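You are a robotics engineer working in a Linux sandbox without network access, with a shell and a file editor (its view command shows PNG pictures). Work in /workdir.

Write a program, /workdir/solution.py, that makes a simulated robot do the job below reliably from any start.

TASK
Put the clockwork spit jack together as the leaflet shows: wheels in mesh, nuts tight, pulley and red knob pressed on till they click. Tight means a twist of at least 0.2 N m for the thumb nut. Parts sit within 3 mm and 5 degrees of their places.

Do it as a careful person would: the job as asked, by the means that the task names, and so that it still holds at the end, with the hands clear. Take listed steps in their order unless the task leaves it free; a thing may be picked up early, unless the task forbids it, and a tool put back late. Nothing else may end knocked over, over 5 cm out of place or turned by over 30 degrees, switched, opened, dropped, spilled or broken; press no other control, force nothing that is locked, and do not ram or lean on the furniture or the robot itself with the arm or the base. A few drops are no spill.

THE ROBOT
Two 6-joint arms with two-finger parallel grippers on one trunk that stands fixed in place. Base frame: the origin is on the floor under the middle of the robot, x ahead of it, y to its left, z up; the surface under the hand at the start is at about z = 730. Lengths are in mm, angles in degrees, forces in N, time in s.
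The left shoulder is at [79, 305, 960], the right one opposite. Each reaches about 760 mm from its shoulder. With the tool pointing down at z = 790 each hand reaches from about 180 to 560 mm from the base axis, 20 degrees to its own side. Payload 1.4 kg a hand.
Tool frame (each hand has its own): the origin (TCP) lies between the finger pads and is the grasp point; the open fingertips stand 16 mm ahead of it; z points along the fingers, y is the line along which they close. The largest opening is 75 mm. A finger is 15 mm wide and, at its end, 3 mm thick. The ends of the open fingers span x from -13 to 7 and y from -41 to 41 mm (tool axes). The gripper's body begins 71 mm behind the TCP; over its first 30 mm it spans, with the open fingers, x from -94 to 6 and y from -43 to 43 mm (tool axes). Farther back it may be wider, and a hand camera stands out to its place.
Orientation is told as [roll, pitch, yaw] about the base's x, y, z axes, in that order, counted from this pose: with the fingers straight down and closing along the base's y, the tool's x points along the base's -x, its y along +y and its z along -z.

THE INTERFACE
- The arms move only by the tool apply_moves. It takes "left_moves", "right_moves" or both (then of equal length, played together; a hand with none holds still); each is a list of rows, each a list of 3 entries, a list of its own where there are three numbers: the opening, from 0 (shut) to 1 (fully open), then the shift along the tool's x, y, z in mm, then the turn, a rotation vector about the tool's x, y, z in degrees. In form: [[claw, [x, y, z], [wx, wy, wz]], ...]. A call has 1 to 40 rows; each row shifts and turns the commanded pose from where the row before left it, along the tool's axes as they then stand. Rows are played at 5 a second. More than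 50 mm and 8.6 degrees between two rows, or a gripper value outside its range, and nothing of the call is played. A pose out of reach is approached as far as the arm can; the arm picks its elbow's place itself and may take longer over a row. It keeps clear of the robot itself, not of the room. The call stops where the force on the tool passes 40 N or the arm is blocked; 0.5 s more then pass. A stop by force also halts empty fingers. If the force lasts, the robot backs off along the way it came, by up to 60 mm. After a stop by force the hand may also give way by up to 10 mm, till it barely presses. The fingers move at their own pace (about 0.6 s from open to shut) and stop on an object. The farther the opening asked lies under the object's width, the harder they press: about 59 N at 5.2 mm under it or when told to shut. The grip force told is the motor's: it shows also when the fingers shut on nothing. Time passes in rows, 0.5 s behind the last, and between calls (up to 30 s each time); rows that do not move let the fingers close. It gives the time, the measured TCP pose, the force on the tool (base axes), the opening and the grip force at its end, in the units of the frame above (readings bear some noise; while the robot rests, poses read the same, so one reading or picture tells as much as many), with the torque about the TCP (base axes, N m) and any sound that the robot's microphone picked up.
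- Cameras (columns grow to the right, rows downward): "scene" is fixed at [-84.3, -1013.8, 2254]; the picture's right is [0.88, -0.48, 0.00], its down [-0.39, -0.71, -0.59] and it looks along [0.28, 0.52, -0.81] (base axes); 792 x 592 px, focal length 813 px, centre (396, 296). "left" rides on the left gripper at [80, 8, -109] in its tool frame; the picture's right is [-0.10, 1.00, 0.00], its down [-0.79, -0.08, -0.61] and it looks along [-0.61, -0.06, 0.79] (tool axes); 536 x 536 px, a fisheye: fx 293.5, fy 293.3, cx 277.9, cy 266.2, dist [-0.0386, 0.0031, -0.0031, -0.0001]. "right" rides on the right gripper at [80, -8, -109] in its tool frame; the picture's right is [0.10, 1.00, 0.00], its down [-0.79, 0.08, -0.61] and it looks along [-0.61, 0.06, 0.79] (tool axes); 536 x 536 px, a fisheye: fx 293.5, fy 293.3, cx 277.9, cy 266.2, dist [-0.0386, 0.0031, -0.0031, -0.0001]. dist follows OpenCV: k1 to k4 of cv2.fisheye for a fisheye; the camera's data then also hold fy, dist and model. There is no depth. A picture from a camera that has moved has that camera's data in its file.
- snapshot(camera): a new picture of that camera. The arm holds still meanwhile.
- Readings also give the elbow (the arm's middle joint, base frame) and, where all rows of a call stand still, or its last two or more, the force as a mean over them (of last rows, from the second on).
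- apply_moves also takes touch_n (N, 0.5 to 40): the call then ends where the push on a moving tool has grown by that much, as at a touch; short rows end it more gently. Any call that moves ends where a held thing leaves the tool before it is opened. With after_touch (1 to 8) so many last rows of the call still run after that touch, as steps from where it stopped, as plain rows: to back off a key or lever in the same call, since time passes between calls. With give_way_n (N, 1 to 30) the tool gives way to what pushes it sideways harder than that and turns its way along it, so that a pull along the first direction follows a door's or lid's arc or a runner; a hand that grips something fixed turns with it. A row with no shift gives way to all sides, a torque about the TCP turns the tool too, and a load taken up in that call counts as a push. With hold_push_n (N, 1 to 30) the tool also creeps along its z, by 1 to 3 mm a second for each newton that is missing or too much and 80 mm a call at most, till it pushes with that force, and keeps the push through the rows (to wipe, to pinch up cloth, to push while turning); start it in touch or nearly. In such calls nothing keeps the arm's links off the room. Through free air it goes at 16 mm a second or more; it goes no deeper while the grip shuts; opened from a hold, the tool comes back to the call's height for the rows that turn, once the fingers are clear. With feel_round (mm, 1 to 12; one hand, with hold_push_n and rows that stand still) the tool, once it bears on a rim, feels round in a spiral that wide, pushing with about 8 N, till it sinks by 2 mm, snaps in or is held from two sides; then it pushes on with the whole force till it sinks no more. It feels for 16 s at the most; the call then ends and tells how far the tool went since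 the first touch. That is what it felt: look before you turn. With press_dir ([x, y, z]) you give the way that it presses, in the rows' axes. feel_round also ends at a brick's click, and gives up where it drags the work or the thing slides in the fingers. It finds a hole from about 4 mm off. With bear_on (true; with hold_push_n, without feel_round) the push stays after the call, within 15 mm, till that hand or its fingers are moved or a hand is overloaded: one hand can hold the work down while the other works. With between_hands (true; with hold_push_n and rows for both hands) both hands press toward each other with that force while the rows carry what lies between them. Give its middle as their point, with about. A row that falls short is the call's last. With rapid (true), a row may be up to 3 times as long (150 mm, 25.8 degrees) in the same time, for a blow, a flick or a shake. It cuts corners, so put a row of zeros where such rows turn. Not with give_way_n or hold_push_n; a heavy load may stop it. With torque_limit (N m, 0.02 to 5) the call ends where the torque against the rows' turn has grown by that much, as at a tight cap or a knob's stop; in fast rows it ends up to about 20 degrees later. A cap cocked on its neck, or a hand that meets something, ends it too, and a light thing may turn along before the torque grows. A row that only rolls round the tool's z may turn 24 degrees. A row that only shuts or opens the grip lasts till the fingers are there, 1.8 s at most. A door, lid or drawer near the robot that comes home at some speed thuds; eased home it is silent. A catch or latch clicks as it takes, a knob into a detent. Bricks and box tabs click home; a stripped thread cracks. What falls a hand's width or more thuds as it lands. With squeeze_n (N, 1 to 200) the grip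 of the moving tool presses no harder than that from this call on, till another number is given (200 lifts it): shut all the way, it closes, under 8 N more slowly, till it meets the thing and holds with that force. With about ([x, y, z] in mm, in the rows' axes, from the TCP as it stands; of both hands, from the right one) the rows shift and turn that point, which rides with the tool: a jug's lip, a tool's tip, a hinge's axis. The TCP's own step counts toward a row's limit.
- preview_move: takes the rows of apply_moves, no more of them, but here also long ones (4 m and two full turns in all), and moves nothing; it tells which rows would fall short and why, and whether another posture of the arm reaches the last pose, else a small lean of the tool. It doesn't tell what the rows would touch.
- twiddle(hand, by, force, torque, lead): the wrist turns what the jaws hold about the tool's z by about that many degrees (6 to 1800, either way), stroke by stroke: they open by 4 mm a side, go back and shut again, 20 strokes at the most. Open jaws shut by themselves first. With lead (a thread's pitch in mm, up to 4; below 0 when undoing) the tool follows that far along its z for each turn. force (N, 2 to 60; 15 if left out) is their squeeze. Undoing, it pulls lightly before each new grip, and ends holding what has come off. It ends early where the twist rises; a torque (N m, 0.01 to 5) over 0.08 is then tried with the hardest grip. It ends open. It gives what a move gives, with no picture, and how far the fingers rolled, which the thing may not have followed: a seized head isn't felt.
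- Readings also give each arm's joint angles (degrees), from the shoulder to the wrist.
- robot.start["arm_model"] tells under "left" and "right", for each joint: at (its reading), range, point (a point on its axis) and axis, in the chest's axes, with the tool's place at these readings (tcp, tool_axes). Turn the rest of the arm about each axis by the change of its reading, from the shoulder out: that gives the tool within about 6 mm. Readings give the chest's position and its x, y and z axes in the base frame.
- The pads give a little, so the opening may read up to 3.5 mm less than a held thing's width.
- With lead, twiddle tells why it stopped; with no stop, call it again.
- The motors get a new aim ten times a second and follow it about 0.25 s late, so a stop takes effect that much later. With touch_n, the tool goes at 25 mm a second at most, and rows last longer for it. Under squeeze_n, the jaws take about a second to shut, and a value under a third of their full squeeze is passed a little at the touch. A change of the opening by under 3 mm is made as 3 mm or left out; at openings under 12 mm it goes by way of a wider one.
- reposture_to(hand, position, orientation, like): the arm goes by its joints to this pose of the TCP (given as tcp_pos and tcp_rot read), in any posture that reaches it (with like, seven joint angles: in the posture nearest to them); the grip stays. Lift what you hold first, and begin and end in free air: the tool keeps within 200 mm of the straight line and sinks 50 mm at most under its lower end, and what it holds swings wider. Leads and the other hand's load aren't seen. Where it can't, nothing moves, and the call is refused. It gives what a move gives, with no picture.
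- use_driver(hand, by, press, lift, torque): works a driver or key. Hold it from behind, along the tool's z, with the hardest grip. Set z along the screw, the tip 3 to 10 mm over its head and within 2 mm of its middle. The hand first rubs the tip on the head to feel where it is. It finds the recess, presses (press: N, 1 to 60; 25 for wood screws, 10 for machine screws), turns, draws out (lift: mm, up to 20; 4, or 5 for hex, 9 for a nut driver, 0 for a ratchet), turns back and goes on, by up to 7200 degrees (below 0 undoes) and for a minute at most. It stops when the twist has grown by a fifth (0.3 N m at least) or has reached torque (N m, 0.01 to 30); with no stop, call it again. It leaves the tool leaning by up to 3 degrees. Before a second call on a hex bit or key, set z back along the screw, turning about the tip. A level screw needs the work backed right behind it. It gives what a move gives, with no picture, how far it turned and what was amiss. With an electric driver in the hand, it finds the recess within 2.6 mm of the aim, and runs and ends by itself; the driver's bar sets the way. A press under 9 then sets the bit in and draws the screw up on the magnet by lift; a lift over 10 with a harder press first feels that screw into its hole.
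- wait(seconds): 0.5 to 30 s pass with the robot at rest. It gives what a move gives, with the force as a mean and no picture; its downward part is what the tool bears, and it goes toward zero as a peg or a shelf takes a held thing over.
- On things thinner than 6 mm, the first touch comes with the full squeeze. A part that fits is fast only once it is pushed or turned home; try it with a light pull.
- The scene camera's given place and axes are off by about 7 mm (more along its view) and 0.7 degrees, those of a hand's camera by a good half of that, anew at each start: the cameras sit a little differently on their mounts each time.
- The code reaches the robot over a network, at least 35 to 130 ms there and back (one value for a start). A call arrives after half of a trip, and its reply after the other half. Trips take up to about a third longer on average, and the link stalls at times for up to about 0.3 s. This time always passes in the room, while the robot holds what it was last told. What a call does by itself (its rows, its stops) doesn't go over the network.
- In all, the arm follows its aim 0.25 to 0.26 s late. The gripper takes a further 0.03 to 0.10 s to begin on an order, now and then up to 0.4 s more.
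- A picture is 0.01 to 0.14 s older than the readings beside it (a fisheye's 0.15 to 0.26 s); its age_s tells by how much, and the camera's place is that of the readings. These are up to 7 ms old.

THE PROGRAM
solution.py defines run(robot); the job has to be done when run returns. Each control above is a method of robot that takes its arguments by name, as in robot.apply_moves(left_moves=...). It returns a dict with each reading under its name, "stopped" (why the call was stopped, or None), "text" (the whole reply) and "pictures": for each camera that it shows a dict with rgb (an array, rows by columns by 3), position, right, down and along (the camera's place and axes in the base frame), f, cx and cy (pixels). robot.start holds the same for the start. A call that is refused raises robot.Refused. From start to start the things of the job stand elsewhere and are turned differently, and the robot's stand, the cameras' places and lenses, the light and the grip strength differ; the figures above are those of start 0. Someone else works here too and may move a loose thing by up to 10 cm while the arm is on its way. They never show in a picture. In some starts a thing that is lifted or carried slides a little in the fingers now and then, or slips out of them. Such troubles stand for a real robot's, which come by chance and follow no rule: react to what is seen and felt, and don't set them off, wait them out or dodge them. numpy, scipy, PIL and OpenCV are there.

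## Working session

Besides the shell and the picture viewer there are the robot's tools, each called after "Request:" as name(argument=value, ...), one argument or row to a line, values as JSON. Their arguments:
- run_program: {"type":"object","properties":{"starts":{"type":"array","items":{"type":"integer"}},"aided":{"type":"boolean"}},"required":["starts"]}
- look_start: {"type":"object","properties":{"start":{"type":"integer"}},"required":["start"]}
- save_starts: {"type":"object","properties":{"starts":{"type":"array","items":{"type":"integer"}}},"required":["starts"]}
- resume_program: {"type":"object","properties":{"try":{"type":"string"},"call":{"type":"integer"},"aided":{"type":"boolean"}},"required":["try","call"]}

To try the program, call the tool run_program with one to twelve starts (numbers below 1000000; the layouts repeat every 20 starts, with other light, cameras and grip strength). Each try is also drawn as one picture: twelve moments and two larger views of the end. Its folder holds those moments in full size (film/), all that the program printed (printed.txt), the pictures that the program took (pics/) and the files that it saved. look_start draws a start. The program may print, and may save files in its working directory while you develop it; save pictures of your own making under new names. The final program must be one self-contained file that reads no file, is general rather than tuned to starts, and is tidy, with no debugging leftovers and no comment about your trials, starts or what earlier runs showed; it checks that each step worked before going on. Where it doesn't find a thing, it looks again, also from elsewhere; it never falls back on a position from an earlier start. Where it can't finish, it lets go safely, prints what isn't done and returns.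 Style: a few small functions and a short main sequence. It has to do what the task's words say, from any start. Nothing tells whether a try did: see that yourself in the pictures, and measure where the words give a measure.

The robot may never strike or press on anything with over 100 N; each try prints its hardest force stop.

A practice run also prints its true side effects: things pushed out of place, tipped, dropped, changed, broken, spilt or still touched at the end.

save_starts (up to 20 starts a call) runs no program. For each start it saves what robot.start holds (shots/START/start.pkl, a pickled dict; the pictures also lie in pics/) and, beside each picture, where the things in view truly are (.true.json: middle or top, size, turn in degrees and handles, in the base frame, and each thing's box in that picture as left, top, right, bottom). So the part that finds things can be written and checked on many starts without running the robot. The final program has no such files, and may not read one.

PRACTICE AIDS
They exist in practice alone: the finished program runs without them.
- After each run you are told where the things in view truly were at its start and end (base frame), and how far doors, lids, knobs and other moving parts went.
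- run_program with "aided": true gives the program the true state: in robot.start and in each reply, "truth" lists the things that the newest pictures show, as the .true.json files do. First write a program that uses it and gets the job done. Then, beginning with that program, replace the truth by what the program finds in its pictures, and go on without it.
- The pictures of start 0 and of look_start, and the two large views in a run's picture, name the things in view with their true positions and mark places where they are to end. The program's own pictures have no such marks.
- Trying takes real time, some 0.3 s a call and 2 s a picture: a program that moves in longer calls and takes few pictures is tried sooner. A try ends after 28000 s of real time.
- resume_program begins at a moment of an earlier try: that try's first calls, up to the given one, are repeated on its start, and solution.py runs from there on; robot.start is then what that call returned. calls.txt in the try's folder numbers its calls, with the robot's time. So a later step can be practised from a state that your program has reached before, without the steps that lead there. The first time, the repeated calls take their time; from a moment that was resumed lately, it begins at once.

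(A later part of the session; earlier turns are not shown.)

```bash
cd /workdir; cat src/27_kinds.py; grep -n "PAWL" -A6 src/25_models.py | head -50; ls runs/058_start210/pics/*.png | sort -t/ -k4 -n | tail -45 | xargs -n1 basename | tr '\n' ' '; tail -n 260 runs/058_start210/calls.txt | head -5
```

```text
# ---------------------------------------------------------------- the parts, and how they can be held

Grasp = namedtuple("Grasp", "T width flaw")    # the tool's pose in the part's axes, the width held, and what speaks against it
Hold = namedtuple("Hold", "low high width floor azimuths at flaw", defaults=(0, [0], (0, 0), 0))    # an upright band that the pads may take
PAD_POINTS = np.array([[2.0, 0, 13.5], [2, 0, 11], [0, 0, 7], [-1, 0, 2]])
FINGERS_DOWN = np.diag([-1.0, 1.0, -1.0])
ROUND = range(0, 360, 10)


def leaning(azimuth, pitch):
    """The tool's axes with the fingers pointing so far off straight down, toward the azimuth."""
    return turn(UP, azimuth) @ turn([0, 1, 0], -pitch) @ FINGERS_DOWN


class Kind:
    """A sort of part. Spins are the turns about its axis that change nothing, and flip is such a turn end for end."""

    def __init__(self, name, shape, weight, holds, spins=ROUND, flip=None, lean=0, prone=90):
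        self.name, self.shape, self.weight, self.holds, self.flip = name, shape, weight, holds, flip
        self.heavy = weight >= 3    # such a part is only held from above
        self.lean, self.prone = lean, prone    # degrees off upright from which it still drops on its foot, and at which it lies on its side
        self.spins = np.array([pose(R=turn(UP, angle)) for angle in spins])
        self.twins = self.spins if flip is None else np.concatenate([self.spins, flip @ self.spins])

    def nearest(self, T, like):
        """T at the spin and flip that come nearest to another pose."""
        T = T if self.flip is None or T[:3, 2] @ like[:3, 2] > 0 else T @ self.flip
        M = inverse(T) @ like
        angle, period = np.degrees(np.arctan2(M[1, 0] - M[0, 1], M[0, 0] + M[1, 1])), 360 / len(self.spins)
        return T @ pose(R=turn(UP, angle if len(self.spins) == len(ROUND) else round(angle / period) * period))

    def apart(self, A, B):
        """How far two poses lie apart, in millimetres and degrees."""
        A = self.nearest(A, B)
        return np.linalg.norm(carry(A, self.shape.middle) - carry(B, self.shape.middle)), np.linalg.norm(gap(A, B)[3:])

    @cached_property
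    def grasps(self):
        found, tip = [], fingers(0).corners[fingers(0).corners[:, 2] > 0]
        skin, pitches = self.shape.skin(5.0 if self.heavy else 2.5), range(-20, 61, 10) if self.heavy else range(-140, 141, 10)
        for (rank, hold), pitch, pad in product(enumerate(self.holds), pitches, PAD_POINTS):
            R, middle = leaning(0, pitch), (hold.low + hold.high) / 2
            clear = max(middle, hold.floor + 2 - ((tip - pad) @ R[2]).min())    # a height at which the fingertips keep off the floor
            for height in {clear, middle} if abs(pitch) > 40 and clear > middle + 2 else {clear}:
                line = pad + np.outer(np.arange(hold.low, hold.high, 0.5) - height, R[2])
                contact = 0.5 * (fingers(0).distance(line + [0, 1, 0]) < 0).sum()
                for azimuth in hold.azimuths if contact >= 4 else []:
                    T = pose([*hold.at, height], leaning(azimuth, pitch)) @ pose(-pad)
                    points = carry(inverse(T), skin)
                    if fingers(round(hold.width) + 5).distance(points).min() > 1 and WRIST.distance(points).min() > 5:
                        found.append(Grasp(T, hold.width, hold.flaw + 0.3 * rank + 6 / contact + pad[2] / 20 + 1.5 * (pad[2] > 12)))
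        return found


OVER = turn([1, 0, 0], 180)
frame = Kind("frame", FRAME, 12.3, [Hold(28, 58, 6, 22, ROUND[::2], PINS[0])], [0])
barrel = Kind("spring barrel", BARREL, 2.0, [Hold(34, 55, 16, 26), Hold(0, 17, 52.6, flaw=3)], lean=15, prone=68)
large_wheel = Kind("large wheel", LARGE_WHEEL, 1.0, [Hold(37, 55, 15.6, 33), Hold(55, 69, 9.8, 55), Hold(2, 17, 12.6, flaw=3)], prone=51)
small_wheel = Kind("small wheel", SMALL_WHEEL, 0.7, [Hold(38, 55, 15.6, 39), Hold(8, 24, 12.6)], prone=62)
fly = Kind("fly", FLY, 0.5, [Hold(43, 55, 12.4, 43.5, (0, 180)), Hold(43, 55, 42.4, 0, (90, 270)),
                             Hold(8, 30, 12.4, 0, ROUND[::2])], (0, 180))
pillar = Kind("pillar", PILLAR, 0.5, [Hold(28, 56, 15.6), Hold(49, 56, 15.8), Hold(22, 34, 15.2)], flip=pose([0, 0, 56], OVER))
bridge = Kind("bridge", BRIDGE, 3.0, [Hold(0, 4.9, 37.3, -12, (0, 180), (-22, 0.2)),
                                      Hold(4.9, 26.2, 9.6, 5, (80, 90, 100, 260, 270, 280), BELL_POST, 3)], [0])
nut = Kind("thumb nut", NUT, 0.4, [Hold(4, 15, 25.2, 1)], lean=15)
ratchet = Kind("ratchet", RATCHET, 0.3, [Hold(0, 9, 31.6, 0, (0, 30, 60))], range(0, 360, 90), lean=30)
pawl = Kind("pawl", PAWL, 0.1, [Hold(0, 9, 12, 0, (0, 180, 20, 200, -20, 160, 40, 220)),
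                                Hold(0, 9, 28.3, 0, (90, 270), (8.1, 0), 2)], [0], lean=15)
key = Kind("key", KEY, 0.3, [Hold(25, 38, 4.6, 25, (0, 180)), Hold(0, 20, 12.4, 0, (0, 90, 180, 270)),
                             Hold(26, 36, 44.8, 0, (90, 270))], (0, 180))
pulley = Kind("pulley", PULLEY, 0.1, [Hold(0, 13, 30.2)], lean=30)
bell = Kind("bell", BELL, 0.8, [Hold(19.6, 30.4, 15.8, 19.5), Hold(0, 8, 49)], lean=30)
knob = Kind("red knob", KNOB, 0.05, [Hold(0, 12, 13.2)], lean=15)

# A part's place in the frame's axes. Lead is how far it goes down from its peg's tip, sink how much of that it goes unforced,
# and catch how far off the tip it still slips over it.
Seat = namedtuple("Seat", "kind at height lead sink catch yaws", defaults=[7, 1.7, (0,)])
SEATS = [Seat(barrel, ARBOR, PLATE, 81.5), Seat(large_wheel, PINS[0], PLATE, 46), Seat(small_wheel, PINS[1], PLATE, 46),
         Seat(fly, PINS[2], PLATE, 46, yaws=range(0, 180, 15)), *[Seat(pillar, at, PLATE, 72.2) for at in STUDS],
         Seat(bridge, (0, 0), DECK - 4.9, 25), *[Seat(nut, at, DECK, 11.3, 5) for at in STUDS],
         Seat(ratchet, ARBOR, DECK, 21, catch=1.0), Seat(pawl, PAWL_PIN, DECK, 13, yaws=(-25,)), Seat(key, ARBOR, DECK + 9, 12, catch=0.8),
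         Seat(pulley, PINS[0], DECK + 1.5, 8.5, 6.5), Seat(bell, BELL_POST, DECK + 4, 19), Seat(knob, BELL_POST, DECK + 34, 5.8, 4.5)]
27:PAWL_PIN, BELL_POST = (-80.1, -8.1), (44.5, 0.0)
28-ON_EDGE = turn([1, 0, 0], 90)
29-
30-
31-def wheel(inner, root, tip, low, high):
32-    return [lathe([root, low, root, high], BRASS, sides=28), hole(inner, high),
33-            unseen(lathe([tip, low + 1, tip, high - 1], BRASS, solid=False))]
--
53:               lathe([2.5, 4.9, 2.5, 16.5, 1.3, 18], STEEL, PAWL_PIN, sides=12), lathe([4.8, 4.9, 4.8, 26.2], STEEL, BELL_POST, sides=12),
54-               lathe([2.9, 26.2, 2.9, 43.5, 1.5, 45.2], STEEL, BELL_POST, sides=12))
55-NUT = Shape(lathe([7.4, 0, 7.4, 4], BRASS), lathe([12.6, 4, 12.6, 15], BRASS), hole(3, 15), hole(3.8, 0, facing=-1))
56-RATCHET = Shape(saw(15.8, 13.2, 9), unseen(lathe([13, 0, 13, 9], BLUE)), hole(3.7, 9, sides=4), hole(3.7, 0, facing=-1, sides=4))
57:PAWL = Shape(lathe([6, 0, 6, 9], STEEL), slab([(4, -4), (22.3, -1.5), (22.3, 1.5), (4, 4)], 0, 9, STEEL),
58-             hole(2.9, 9), hole(2.9, 0, facing=-1))
59-KEY = Shape(lathe([6.2, 0, 6.2, 20, 4, 24], BLACK), *[ring(9, 2.3, pose([x, 0, 31.2], ON_EDGE), BLACK) for x in (-11.1, 11.1)])
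60-PULLEY = Shape(lathe([15.1, 0, 15.1, 1.2, 10.5, 6.5, 15.1, 11.8, 15.1, 13], BEECH, sides=24), hole(5, 0, facing=-1))
61-BELL = Shape(lathe([24.7, 0, 24.2, 5, 22.7, 10, 19, 15, 12.5, 18.5, 7.9, 19.6], BRONZE, sides=28),
62-             lathe([7.9, 19.6, 7.9, 30.4], BRONZE), hole(3.1, 30.4))
63-KNOB = Shape(lathe([6.6, 0, 6.6, 12, 4.4, 14.8, 1.8, 15.7], RED), hole(3, 0, facing=-1))
1002_left.png 1007_left.png 1011_left.png 1020_left.png 1028_left.png 1032_left.png 1043_left.png 1049_right.png 1052_right.png 1055_right.png 1059_right.png 1062_right.png 1067_right.png 1076_right.png 1080_right.png 1083_right.png 1086_right.png 1090_right.png 1094_right.png 1097_right.png 1100_right.png 1104_right.png 1108_right.png 1111_right.png 1114_right.png 1117_right.png 1121_right.png 1124_right.png 1127_right.png 1130_right.png 1134_right.png 1137_right.png 1140_right.png 1143_right.png 1148_right.png 1151_right.png 1154_right.png 1157_right.png 1161_right.png 1164_right.png 1167_right.png 1170_right.png 1174_right.png 1177_right.png 1180_right.png 857 1891.5 s apply_moves
858 1895.5 s apply_moves
859 1896.5 s apply_moves
860 1898.0 s apply_moves
861 1902.4 s apply_moves
```

```bash
cd /workdir; cat runs/058_start210/printed.txt; ls runs/058_start210/pics | tail -60; cat src/27_kinds*; grep -n "PAWL" -r src | head
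```

```text
Trying again, as the spring barrel isn't where it was.
Trying again, as the fingers don't get round the spring barrel.
Trying again, as the pawl has slipped out of the fingers.
Trying again, as no grasp brings the pawl to its place.
Trying again, as no grasp brings the pawl to its place.
Trying again, as no grasp brings the pawl to its place.
Trying again, as no grasp brings the pawl to its place.
Trying again, as no grasp brings the pawl to its place.
Trying again, as no grasp brings the pawl to its place.
Not done, as no grasp brings the pawl to its place: pawl, key, pulley, bell, red knob
488_right.json
488_right.png
491_right.json
491_right.png
494_right.json
494_right.png
498_right.json
498_right.png
502_right.json
502_right.png
507_right.json
507_right.png
510_right.json
510_right.png
526_right.json
526_right.png
533_left.json
533_left.png
647_left.json
647_left.png
653_right.json
653_right.png
656_right.json
656_right.png
659_right.json
659_right.png
662_right.json
662_right.png
667_right.json
667_right.png
675_right.json
675_right.png
679_right.json
679_right.png
688_right.json
688_right.png
691_right.json
691_right.png
816_right.json
816_right.png
821_right.json
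821_right.png
828_right.json
828_right.png
832_right.json
832_right.png
840_right.json
840_right.png
843_right.json
843_right.png
983_right.json
983_right.png
989_left.json
989_left.png
992_left.json
992_left.png
995_left.json
995_left.png
998_left.json
998_left.png
# ---------------------------------------------------------------- the parts, and how they can be held

Grasp = namedtuple("Grasp", "T width flaw")    # the tool's pose in the part's axes, the width held, and what speaks against it
Hold = namedtuple("Hold", "low high width floor azimuths at flaw", defaults=(0, [0], (0, 0), 0))    # an upright band that the pads may take
PAD_POINTS = np.array([[2.0, 0, 13.5], [2, 0, 11], [0, 0, 7], [-1, 0, 2]])
FINGERS_DOWN = np.diag([-1.0, 1.0, -1.0])
ROUND = range(0, 360, 10)


def leaning(azimuth, pitch):
    """The tool's axes with the fingers pointing so far off straight down, toward the azimuth."""
    return turn(UP, azimuth) @ turn([0, 1, 0], -pitch) @ FINGERS_DOWN


class Kind:
    """A sort of part. Spins are the turns about its axis that change nothing, and flip is such a turn end for end."""

    def __init__(self, name, shape, weight, holds, spins=ROUND, flip=None, lean=0, prone=90):
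        self.name, self.shape, self.weight, self.holds, self.flip = name, shape, weight, holds, flip
        self.heavy = weight >= 3    # such a part is only held from above
        self.lean, self.prone = lean, prone    # degrees off upright from which it still drops on its foot, and at which it lies on its side
        self.spins = np.array([pose(R=turn(UP, angle)) for angle in spins])
        self.twins = self.spins if flip is None else np.concatenate([self.spins, flip @ self.spins])

    def nearest(self, T, like):
        """T at the spin and flip that come nearest to another pose."""
        T = T if self.flip is None or T[:3, 2] @ like[:3, 2] > 0 else T @ self.flip
        M = inverse(T) @ like
        angle, period = np.degrees(np.arctan2(M[1, 0] - M[0, 1], M[0, 0] + M[1, 1])), 360 / len(self.spins)
        return T @ pose(R=turn(UP, angle if len(self.spins) == len(ROUND) else round(angle / period) * period))

    def apart(self, A, B):
        """How far two poses lie apart, in millimetres and degrees."""
        A = self.nearest(A, B)
        return np.linalg.norm(carry(A, self.shape.middle) - carry(B, self.shape.middle)), np.linalg.norm(gap(A, B)[3:])

    @cached_property
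    def grasps(self):
        found, tip = [], fingers(0).corners[fingers(0).corners[:, 2] > 0]
        skin, pitches = self.shape.skin(5.0 if self.heavy else 2.5), range(-20, 61, 10) if self.heavy else range(-140, 141, 10)
        for (rank, hold), pitch, pad in product(enumerate(self.holds), pitches, PAD_POINTS):
            R, middle = leaning(0, pitch), (hold.low + hold.high) / 2
            clear = max(middle, hold.floor + 2 - ((tip - pad) @ R[2]).min())    # a height at which the fingertips keep off the floor
            for height in {clear, middle} if abs(pitch) > 40 and clear > middle + 2 else {clear}:
                line = pad + np.outer(np.arange(hold.low, hold.high, 0.5) - height, R[2])
                contact = 0.5 * (fingers(0).distance(line + [0, 1, 0]) < 0).sum()
                for azimuth in hold.azimuths if contact >= 4 else []:
                    T = pose([*hold.at, height], leaning(azimuth, pitch)) @ pose(-pad)
                    points = carry(inverse(T), skin)
                    if fingers(round(hold.width) + 5).distance(points).min() > 1 and WRIST.distance(points).min() > 5:
                        found.append(Grasp(T, hold.width, hold.flaw + 0.3 * rank + 6 / contact + pad[2] / 20 + 1.5 * (pad[2] > 12)))
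        return found


OVER = turn([1, 0, 0], 180)
frame = Kind("frame", FRAME, 12.3, [Hold(28, 58, 6, 22, ROUND[::2], PINS[0])], [0])
barrel = Kind("spring barrel", BARREL, 2.0, [Hold(34, 55, 16, 26), Hold(0, 17, 52.6, flaw=3)], lean=15, prone=68)
large_wheel = Kind("large wheel", LARGE_WHEEL, 1.0, [Hold(37, 55, 15.6, 33), Hold(55, 69, 9.8, 55), Hold(2, 17, 12.6, flaw=3)], prone=51)
small_wheel = Kind("small wheel", SMALL_WHEEL, 0.7, [Hold(38, 55, 15.6, 39), Hold(8, 24, 12.6)], prone=62)
fly = Kind("fly", FLY, 0.5, [Hold(43, 55, 12.4, 43.5, (0, 180)), Hold(43, 55, 42.4, 0, (90, 270)),
                             Hold(8, 30, 12.4, 0, ROUND[::2])], (0, 180))
pillar = Kind("pillar", PILLAR, 0.5, [Hold(28, 56, 15.6), Hold(49, 56, 15.8), Hold(22, 34, 15.2)], flip=pose([0, 0, 56], OVER))
bridge = Kind("bridge", BRIDGE, 3.0, [Hold(0, 4.9, 37.3, -12, (0, 180), (-22, 0.2)),
                                      Hold(4.9, 26.2, 9.6, 5, (80, 90, 100, 260, 270, 280), BELL_POST, 3)], [0])
nut = Kind("thumb nut", NUT, 0.4, [Hold(4, 15, 25.2, 1)], lean=15)
ratchet = Kind("ratchet", RATCHET, 0.3, [Hold(0, 9, 31.6, 0, (0, 30, 60))], range(0, 360, 90), lean=30)
pawl = Kind("pawl", PAWL, 0.1, [Hold(0, 9, 12, 0, (0, 180, 20, 200, -20, 160, 40, 220)),
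                                Hold(0, 9, 28.3, 0, (90, 270), (8.1, 0), 2)], [0], lean=15)
key = Kind("key", KEY, 0.3, [Hold(25, 38, 4.6, 25, (0, 180)), Hold(0, 20, 12.4, 0, (0, 90, 180, 270)),
                             Hold(26, 36, 44.8, 0, (90, 270))], (0, 180))
pulley = Kind("pulley", PULLEY, 0.1, [Hold(0, 13, 30.2)], lean=30)
bell = Kind("bell", BELL, 0.8, [Hold(19.6, 30.4, 15.8, 19.5), Hold(0, 8, 49)], lean=30)
knob = Kind("red knob", KNOB, 0.05, [Hold(0, 12, 13.2)], lean=15)

# A part's place in the frame's axes. Lead is how far it goes down from its peg's tip, sink how much of that it goes unforced,
# and catch how far off the tip it still slips over it.
Seat = namedtuple("Seat", "kind at height lead sink catch yaws", defaults=[7, 1.7, (0,)])
SEATS = [Seat(barrel, ARBOR, PLATE, 81.5), Seat(large_wheel, PINS[0], PLATE, 46), Seat(small_wheel, PINS[1], PLATE, 46),
         Seat(fly, PINS[2], PLATE, 46, yaws=range(0, 180, 15)), *[Seat(pillar, at, PLATE, 72.2) for at in STUDS],
         Seat(bridge, (0, 0), DECK - 4.9, 25), *[Seat(nut, at, DECK, 11.3, 5) for at in STUDS],
         Seat(ratchet, ARBOR, DECK, 21, catch=1.0), Seat(pawl, PAWL_PIN, DECK, 13, yaws=(-25,)), Seat(key, ARBOR, DECK + 9, 12, catch=0.8),
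         Seat(pulley, PINS[0], DECK + 1.5, 8.5, 6.5), Seat(bell, BELL_POST, DECK + 4, 19), Seat(knob, BELL_POST, DECK + 34, 5.8, 4.5)]
src/25_models.py:27:PAWL_PIN, BELL_POST = (-80.1, -8.1), (44.5, 0.0)
src/25_models.py:53:               lathe([2.5, 4.9, 2.5, 16.5, 1.3, 18], STEEL, PAWL_PIN, sides=12), lathe([4.8, 4.9, 4.8, 26.2], STEEL, BELL_POST, sides=12),
src/25_models.py:57:PAWL = Shape(lathe([6, 0, 6, 9], STEEL), slab([(4, -4), (22.3, -1.5), (22.3, 1.5), (4, 4)], 0, 9, STEEL),
src/27_kinds.py:67:pawl = Kind("pawl", PAWL, 0.1, [Hold(0, 9, 12, 0, (0, 180, 20, 200, -20, 160, 40, 220)),
src/27_kinds.py:81:         Seat(ratchet, ARBOR, DECK, 21, catch=1.0), Seat(pawl, PAWL_PIN, DECK, 13, yaws=(-25,)), Seat(key, ARBOR, DECK + 9, 12, catch=0.8),
```

```bash
cd /workdir; cat src/65_plan*; cat cover.py
```

```text
# ---------------------------------------------------------------- choosing grasps

Stop = namedtuple("Stop", "poses extra rise final")    # poses to put a part in next, and what each costs from there on
TO_WRIST = unit(np.array([-44.0, 0, -215]))    # a push along this line doesn't bend the wrist
REGRASP = 4.0    # what one more move costs
FREE = 55        # the least radius of a free spot
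SITE = np.array([310, 0])    # where both hands work with ease
LEDGES = [(ARBOR[0] - 20, 0, PLATE + 23.5), (15, 0, DECK), (-88, 13, DECK)]    # on the barrel and on the bridge


def hardship(arm, relief, grasps, poses, rise, pushed=False, least=-1.0):
    """How awkward each of the grasps is with the part at each of the poses."""
    tools = poses[None] @ np.array([grasp.T for grasp in grasps])[:, None]
    cost = np.full(tools.shape[:2], np.inf)
    for width in {grasp.width for grasp in grasps}:
        ok = np.array([grasp.width == width for grasp in grasps])[:, None] & (tools[..., 2, 2] < -0.3) & (np.abs(tools[..., 2, 1]) < 0.55)
        ok[ok] = carry_all(tools[ok], WRIST.corners[::2])[..., 2].min(1) > TABLE_TOP + 6
        ease = np.minimum(arm.ease(tools[ok]), arm.ease(pose([0, 0, rise]) @ tools[ok]) + 2)
        ok[ok] = ease > 4
        ease, tool = ease[ease > 4], tools[ok]
        room = relief.hand_room(tool, width + GAPS[0])
        room[room < 1] = np.maximum(room[room < 1], np.minimum(relief.hand_room(tool[room < 1], width + GAPS[-1]), 2) / 2 - 0.5)
        free = (room >= least) & (not pushed or relief.hand_room(tool, width) > -3.5)    # on the jack, shut fingers need room too
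        aslant = (25 if pushed else 1) * (1 - (tool[:, 2, :3] @ TO_WRIST) ** 2)
        cramped = 2 / np.maximum(room, 1) + 3 * np.maximum(1 - room, 0)
        cost[ok] = np.where(free, (12 / ease) ** 2 + cramped + aslant + 8 * tool[:, 2, 1] ** 2, np.inf)
    return cost + sum(REGRASP * (np.linalg.norm((tools - T) * [1, 1, 1, 0.02], axis=(2, 3)) < 0.7) for T in arm.shunned)


def taking(bench, relief, kind, poses):
    """For each arm and grasp: what it costs to take a part at the best of some poses that are all the same, and that pose."""
    cost = np.concatenate([hardship(arm, relief, kind.grasps, poses, 25) for arm in bench.arms])
    return cost.min(1) + np.tile([grasp.flaw for grasp in kind.grasps], 2), poses[cost.argmin(1)]


def leaving(bench, relief, kind, stop):
    """For each arm and grasp, what it costs to put a part at a stop."""
    return np.concatenate([hardship(arm, relief, kind.grasps, stop.poses, stop.rise, stop.final) + stop.extra for arm in bench.arms]).min(1)


def resting(shape, spot, R):
    """The pose in which a thing with these axes touches down with its middle over the spot."""
    middle = R @ shape.middle
    return pose([spot[0] - middle[0], spot[1] - middle[1], spot[2] - (shape.corners @ R[2]).min()], R)


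def rests(bench, thing, spots, lying, risk=0.0):
    """Stops on the spots: upright or nearly; if lying, also as the part lies now, and on its side if that is head down."""
    kind, yaws, relief = thing.kind, [turn(UP, yaw) for yaw in range(0, 360, 30)], bench.relief(without=thing)
    axes = yaws[:max(1, 12 // len(kind.spins))]
    if lying:
        axes = axes + [yaw @ thing.T[:3, :3] for yaw in yaws if not upright(thing.T, 40)]
        axes = axes + [yaw @ turn([1, 0, 0], kind.prone) for yaw in yaws if thing.T[2, 2] < -0.35]
    for spot, R in product(spots, axes):
        tilts = [tilt for tilt in (0, -15, 15, -30, 30) if abs(tilt) <= kind.lean]
        spins = [spin for spin in kind.spins[:, :3, :3] if R[2, 2] > 0.7 or abs((R @ spin)[2, 1]) < 0.3 or len(kind.spins) < 5]
        poses = [resting(kind.shape, spot, R @ spin @ turn([0, 1, 0], tilt)) for tilt in tilts for spin in spins]
        if kind.shape.radius < FREE or relief.room(raised(poses[0], 8.5)[None], kind.shape.skin(5.0))[0] >= 8:
            yield Stop(np.array(poses), np.repeat(risk + (spot[2] < MAT_TOP - 1) + np.abs(tilts) / 10, len(spins)), 25, False)


def free_spots(bench, thing):
    """Level places with room round them, handy for either arm: on the mat, where parts show best, and on the table."""
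    top, half = bench.relief(without=thing).tops[0].reshape(Relief.SIZE)[::3, ::3], max(FREE, round(0.65 * thing.shape.radius))
    places = np.dstack([np.stack(np.indices(top.shape), -1) * 3.0 + Relief.LOW, top])
    on_table = (np.abs(carry(inverse(bench.mat.T), places)[..., :2]) < TABLE_HALF - half - 20).all(-1)
    window = cv2.getStructuringElement(cv2.MORPH_ELLIPSE, (2 * (half // 3) + 1,) * 2)
    free = on_table & (cv2.dilate(top, window) - cv2.erode(top, window) < 1) & (np.linalg.norm(places[..., :2] - SITE, axis=2) > 230)
    floors = [places[free & (np.abs(top - height) < 1)] for height in (MAT_TOP, TABLE_TOP)]
    return [floor[np.linalg.norm((floor[:, :2] - [330, y]) * [1, 0.6], axis=1).argmin()]
            for floor in floors if len(floor) for y in (280, -280)]


def ledges(bench, thing):
    """Free places on the jack, where a slim part can be stood up with the hand far aslant."""
    relief, foot = bench.relief(thing), thing.shape.corners[thing.shape.corners[:, 2] < 16]
    spots = carry(bench.frame.T, LEDGES)
    return [spot for spot in spots
            if relief.room(pose(spot + UP)[None], foot)[0] > 0 > relief.room(pose(spot - UP)[None], np.zeros((1, 3)))[0]]


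def plan(bench, thing, goal):
    """The arm and grasp that begin the easiest way to bring a part to the goal, and the stops on such ways."""
    kind, stops = thing.kind, [goal]
    first, starts = taking(bench, bench.relief(), kind, thing.T @ kind.twins)
    relief = bench.relief(without=thing)
    onward = leaving(bench, relief, kind, goal)
    if (first + onward).min() > 2.2 * REGRASP and kind is not frame:
        stages = [*rests(bench, thing, free_spots(bench, thing), True), *rests(bench, thing, ledges(bench, thing), False, REGRASP)]
        puts = [leaving(bench, relief, kind, stop) for stop in stages]
        takes = [taking(bench, relief, kind, stop.poses[stop.extra == stop.extra.min()])[0] for stop in stages]
        for _ in range(3):
            further = [REGRASP + (take + onward).min() for take in takes]
            onward = np.min([onward] + [put + cost for put, cost in zip(puts, further)], 0)
        stops += [stop._replace(extra=stop.extra + cost) for stop, cost in zip(stages, further)]
    best = np.argmin(first + onward)
    say('plan', kind.name, round(angle_between(thing.T[:3, 2], UP)), 'cost', first[best].round(1), onward[best].round(1), len(stops))
    if not np.isfinite(first[best] + onward[best]):
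        thing.sure = False
        raise Stuck(f"no grasp brings the {kind.name} to its place")
    thing.T = starts[best]
    return bench.arms[best // len(kind.grasps)], kind.grasps[best % len(kind.grasps)], stops


def next_stop(bench, arm, stops):
    """The best of the stops for a part as it lies in the hand, and its pose there."""
    grasp, relief = Grasp(inverse(arm.held), round(arm.width + 1), 0), bench.relief()
    costs = [hardship(arm, relief, [grasp], stop.poses, stop.rise, stop.final, -3)[0] + stop.extra for stop in stops]
    stop, cost = min(zip(stops, costs), key=lambda pair: pair[1].min())
    say('next', stop.final, cost.min().round(1), round(angle_between(stop.poses[cost.argmin()][:3, 2], UP)))
    if not np.isfinite(cost.min()):
        raise Stuck(f"the {arm.thing.kind.name} can't be put down as it is held")
    arm.wish = stop.poses[cost.argmin()] @ grasp.T
    return stop, stop.poses[cost.argmin()]
"""which lying poses have a plan"""
from ih import *
import dev,sys,time
dev.say=lambda *a:0
rng=np.random.default_rng(1)
for si in map(int,sys.argv[1:]):
    B=ck('051_start48','s%d'%si); seat=SEATS[si]; k=seat.kind; th=[t for t in B.loose if t.kind is k][0]; out=[]; t0=time.time()
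    spots=[[420,-120,MAT_TOP],[330,230,TABLE_TOP],[600,-80,MAT_TOP]]
    for t in B.loose:
        if t is not th and min(np.linalg.norm(t.middle[:2]-s[:2]) for s in np.array(spots))<70: B.things.remove(t)
    for tilt in {0:(68,129),1:(51,121,180),2:(62,133,180),3:(85,180),11:(180,),13:(105,180),14:(90,180),15:(125,180),16:(90,180)}[si]:
        s=''
        for spot in spots:
            for az in (20,170,260):
                th.T=resting(k.shape,spot,turn(UP,az)@turn([0,1,0],tilt)@turn(UP,rng.uniform(0,360)*(k not in (fly,key,pawl))+90*(k in (fly,key,pawl))))
                try: a,g,st=plan(B,th,seat_stop(B,seat)); s+='o'
                except Stuck: s+='.'
            s+=' '
        out.append(f'{tilt}: {s}')
    print(k.name,round(time.time()-t0),'| '.join(out),flush=True)
```

```bash
cd /workdir; ls runs/058_start210/pics | sort -n | tail -40 | grep png; tail -50 runs/058_start210/calls.txt | cut -c1-160; sed -n 50,62p src/25_models.py
```

```text
1117_right.png
1121_right.png
1124_right.png
1127_right.png
1130_right.png
1134_right.png
1137_right.png
1140_right.png
1143_right.png
1148_right.png
1151_right.png
1154_right.png
1157_right.png
1161_right.png
1164_right.png
1167_right.png
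1170_right.png
1174_right.png
1177_right.png
1180_right.png
1067 2386.6 s apply_moves
1068 2386.7 s snapshot
1069 2387.6 s reposture_to
1070 2392.0 s apply_moves
1071 2392.1 s snapshot
1072 2393.0 s reposture_to
1073 2398.8 s apply_moves
1074 2398.9 s snapshot
1075 2405.7 s reposture_to
1076 2412.4 s apply_moves
1077 2412.5 s snapshot
1078 2413.3 s reposture_to
1079 2422.0 s apply_moves
1080 2423.2 s apply_moves
1081 2423.3 s snapshot
1082 2424.2 s reposture_to
1083 2428.6 s apply_moves
1084 2428.7 s snapshot
1085 2429.5 s reposture_to
1086 2435.4 s apply_moves
1087 2435.4 s snapshot
1088 2442.6 s reposture_to
1089 2449.2 s apply_moves
1090 2449.3 s snapshot
1091 2450.2 s reposture_to
1092 2458.8 s apply_moves
1093 2460.0 s apply_moves
1094 2460.1 s snapshot
1095 2461.0 s reposture_to
1096 2465.4 s apply_moves
1097 2465.5 s snapshot
1098 2466.4 s reposture_to
1099 2472.2 s apply_moves
1100 2472.3 s snapshot
1101 2479.4 s reposture_to
1102 2486.3 s apply_moves
1103 2486.4 s snapshot
1104 2487.2 s reposture_to
1105 2495.9 s apply_moves
1106 2497.1 s apply_moves
1107 2497.2 s snapshot
1108 2498.0 s reposture_to
1109 2502.5 s apply_moves
1110 2502.6 s snapshot
1111 2503.4 s reposture_to
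1112 2509.3 s apply_moves
1113 2509.3 s snapshot
1114 2516.5 s reposture_to
1115 2525.1 s apply_moves
1116 2529.1 s apply_moves
               hole(3.3, 56), hole(3.3, 0, facing=-1))
BRIDGE = Shape(block(-102, -72.1, -51.8, 51.8, 0, 4.9, BRASS), block(-72.1, 104.3, -18.4, 18.9, 0, 4.9, BRASS),
               *[hole(3.5, 4.9, at) for at in STUDS], hole(4.5, 4.9, ARBOR), hole(5.9, 4.9, PINS[0]),
               lathe([2.5, 4.9, 2.5, 16.5, 1.3, 18], STEEL, PAWL_PIN, sides=12), lathe([4.8, 4.9, 4.8, 26.2], STEEL, BELL_POST, sides=12),
               lathe([2.9, 26.2, 2.9, 43.5, 1.5, 45.2], STEEL, BELL_POST, sides=12))
NUT = Shape(lathe([7.4, 0, 7.4, 4], BRASS), lathe([12.6, 4, 12.6, 15], BRASS), hole(3, 15), hole(3.8, 0, facing=-1))
RATCHET = Shape(saw(15.8, 13.2, 9), unseen(lathe([13, 0, 13, 9], BLUE)), hole(3.7, 9, sides=4), hole(3.7, 0, facing=-1, sides=4))
PAWL = Shape(lathe([6, 0, 6, 9], STEEL), slab([(4, -4), (22.3, -1.5), (22.3, 1.5), (4, 4)], 0, 9, STEEL),
             hole(2.9, 9), hole(2.9, 0, facing=-1))
KEY = Shape(lathe([6.2, 0, 6.2, 20, 4, 24], BLACK), *[ring(9, 2.3, pose([x, 0, 31.2], ON_EDGE), BLACK) for x in (-11.1, 11.1)])
PULLEY = Shape(lathe([15.1, 0, 15.1, 1.2, 10.5, 6.5, 15.1, 11.8, 15.1, 13], BEECH, sides=24), hole(5, 0, facing=-1))
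BELL = Shape(lathe([24.7, 0, 24.2, 5, 22.7, 10, 19, 15, 12.5, 18.5, 7.9, 19.6], BRONZE, sides=28),
             lathe([7.9, 19.6, 7.9, 30.4], BRONZE), hole(3.1, 30.4))
```

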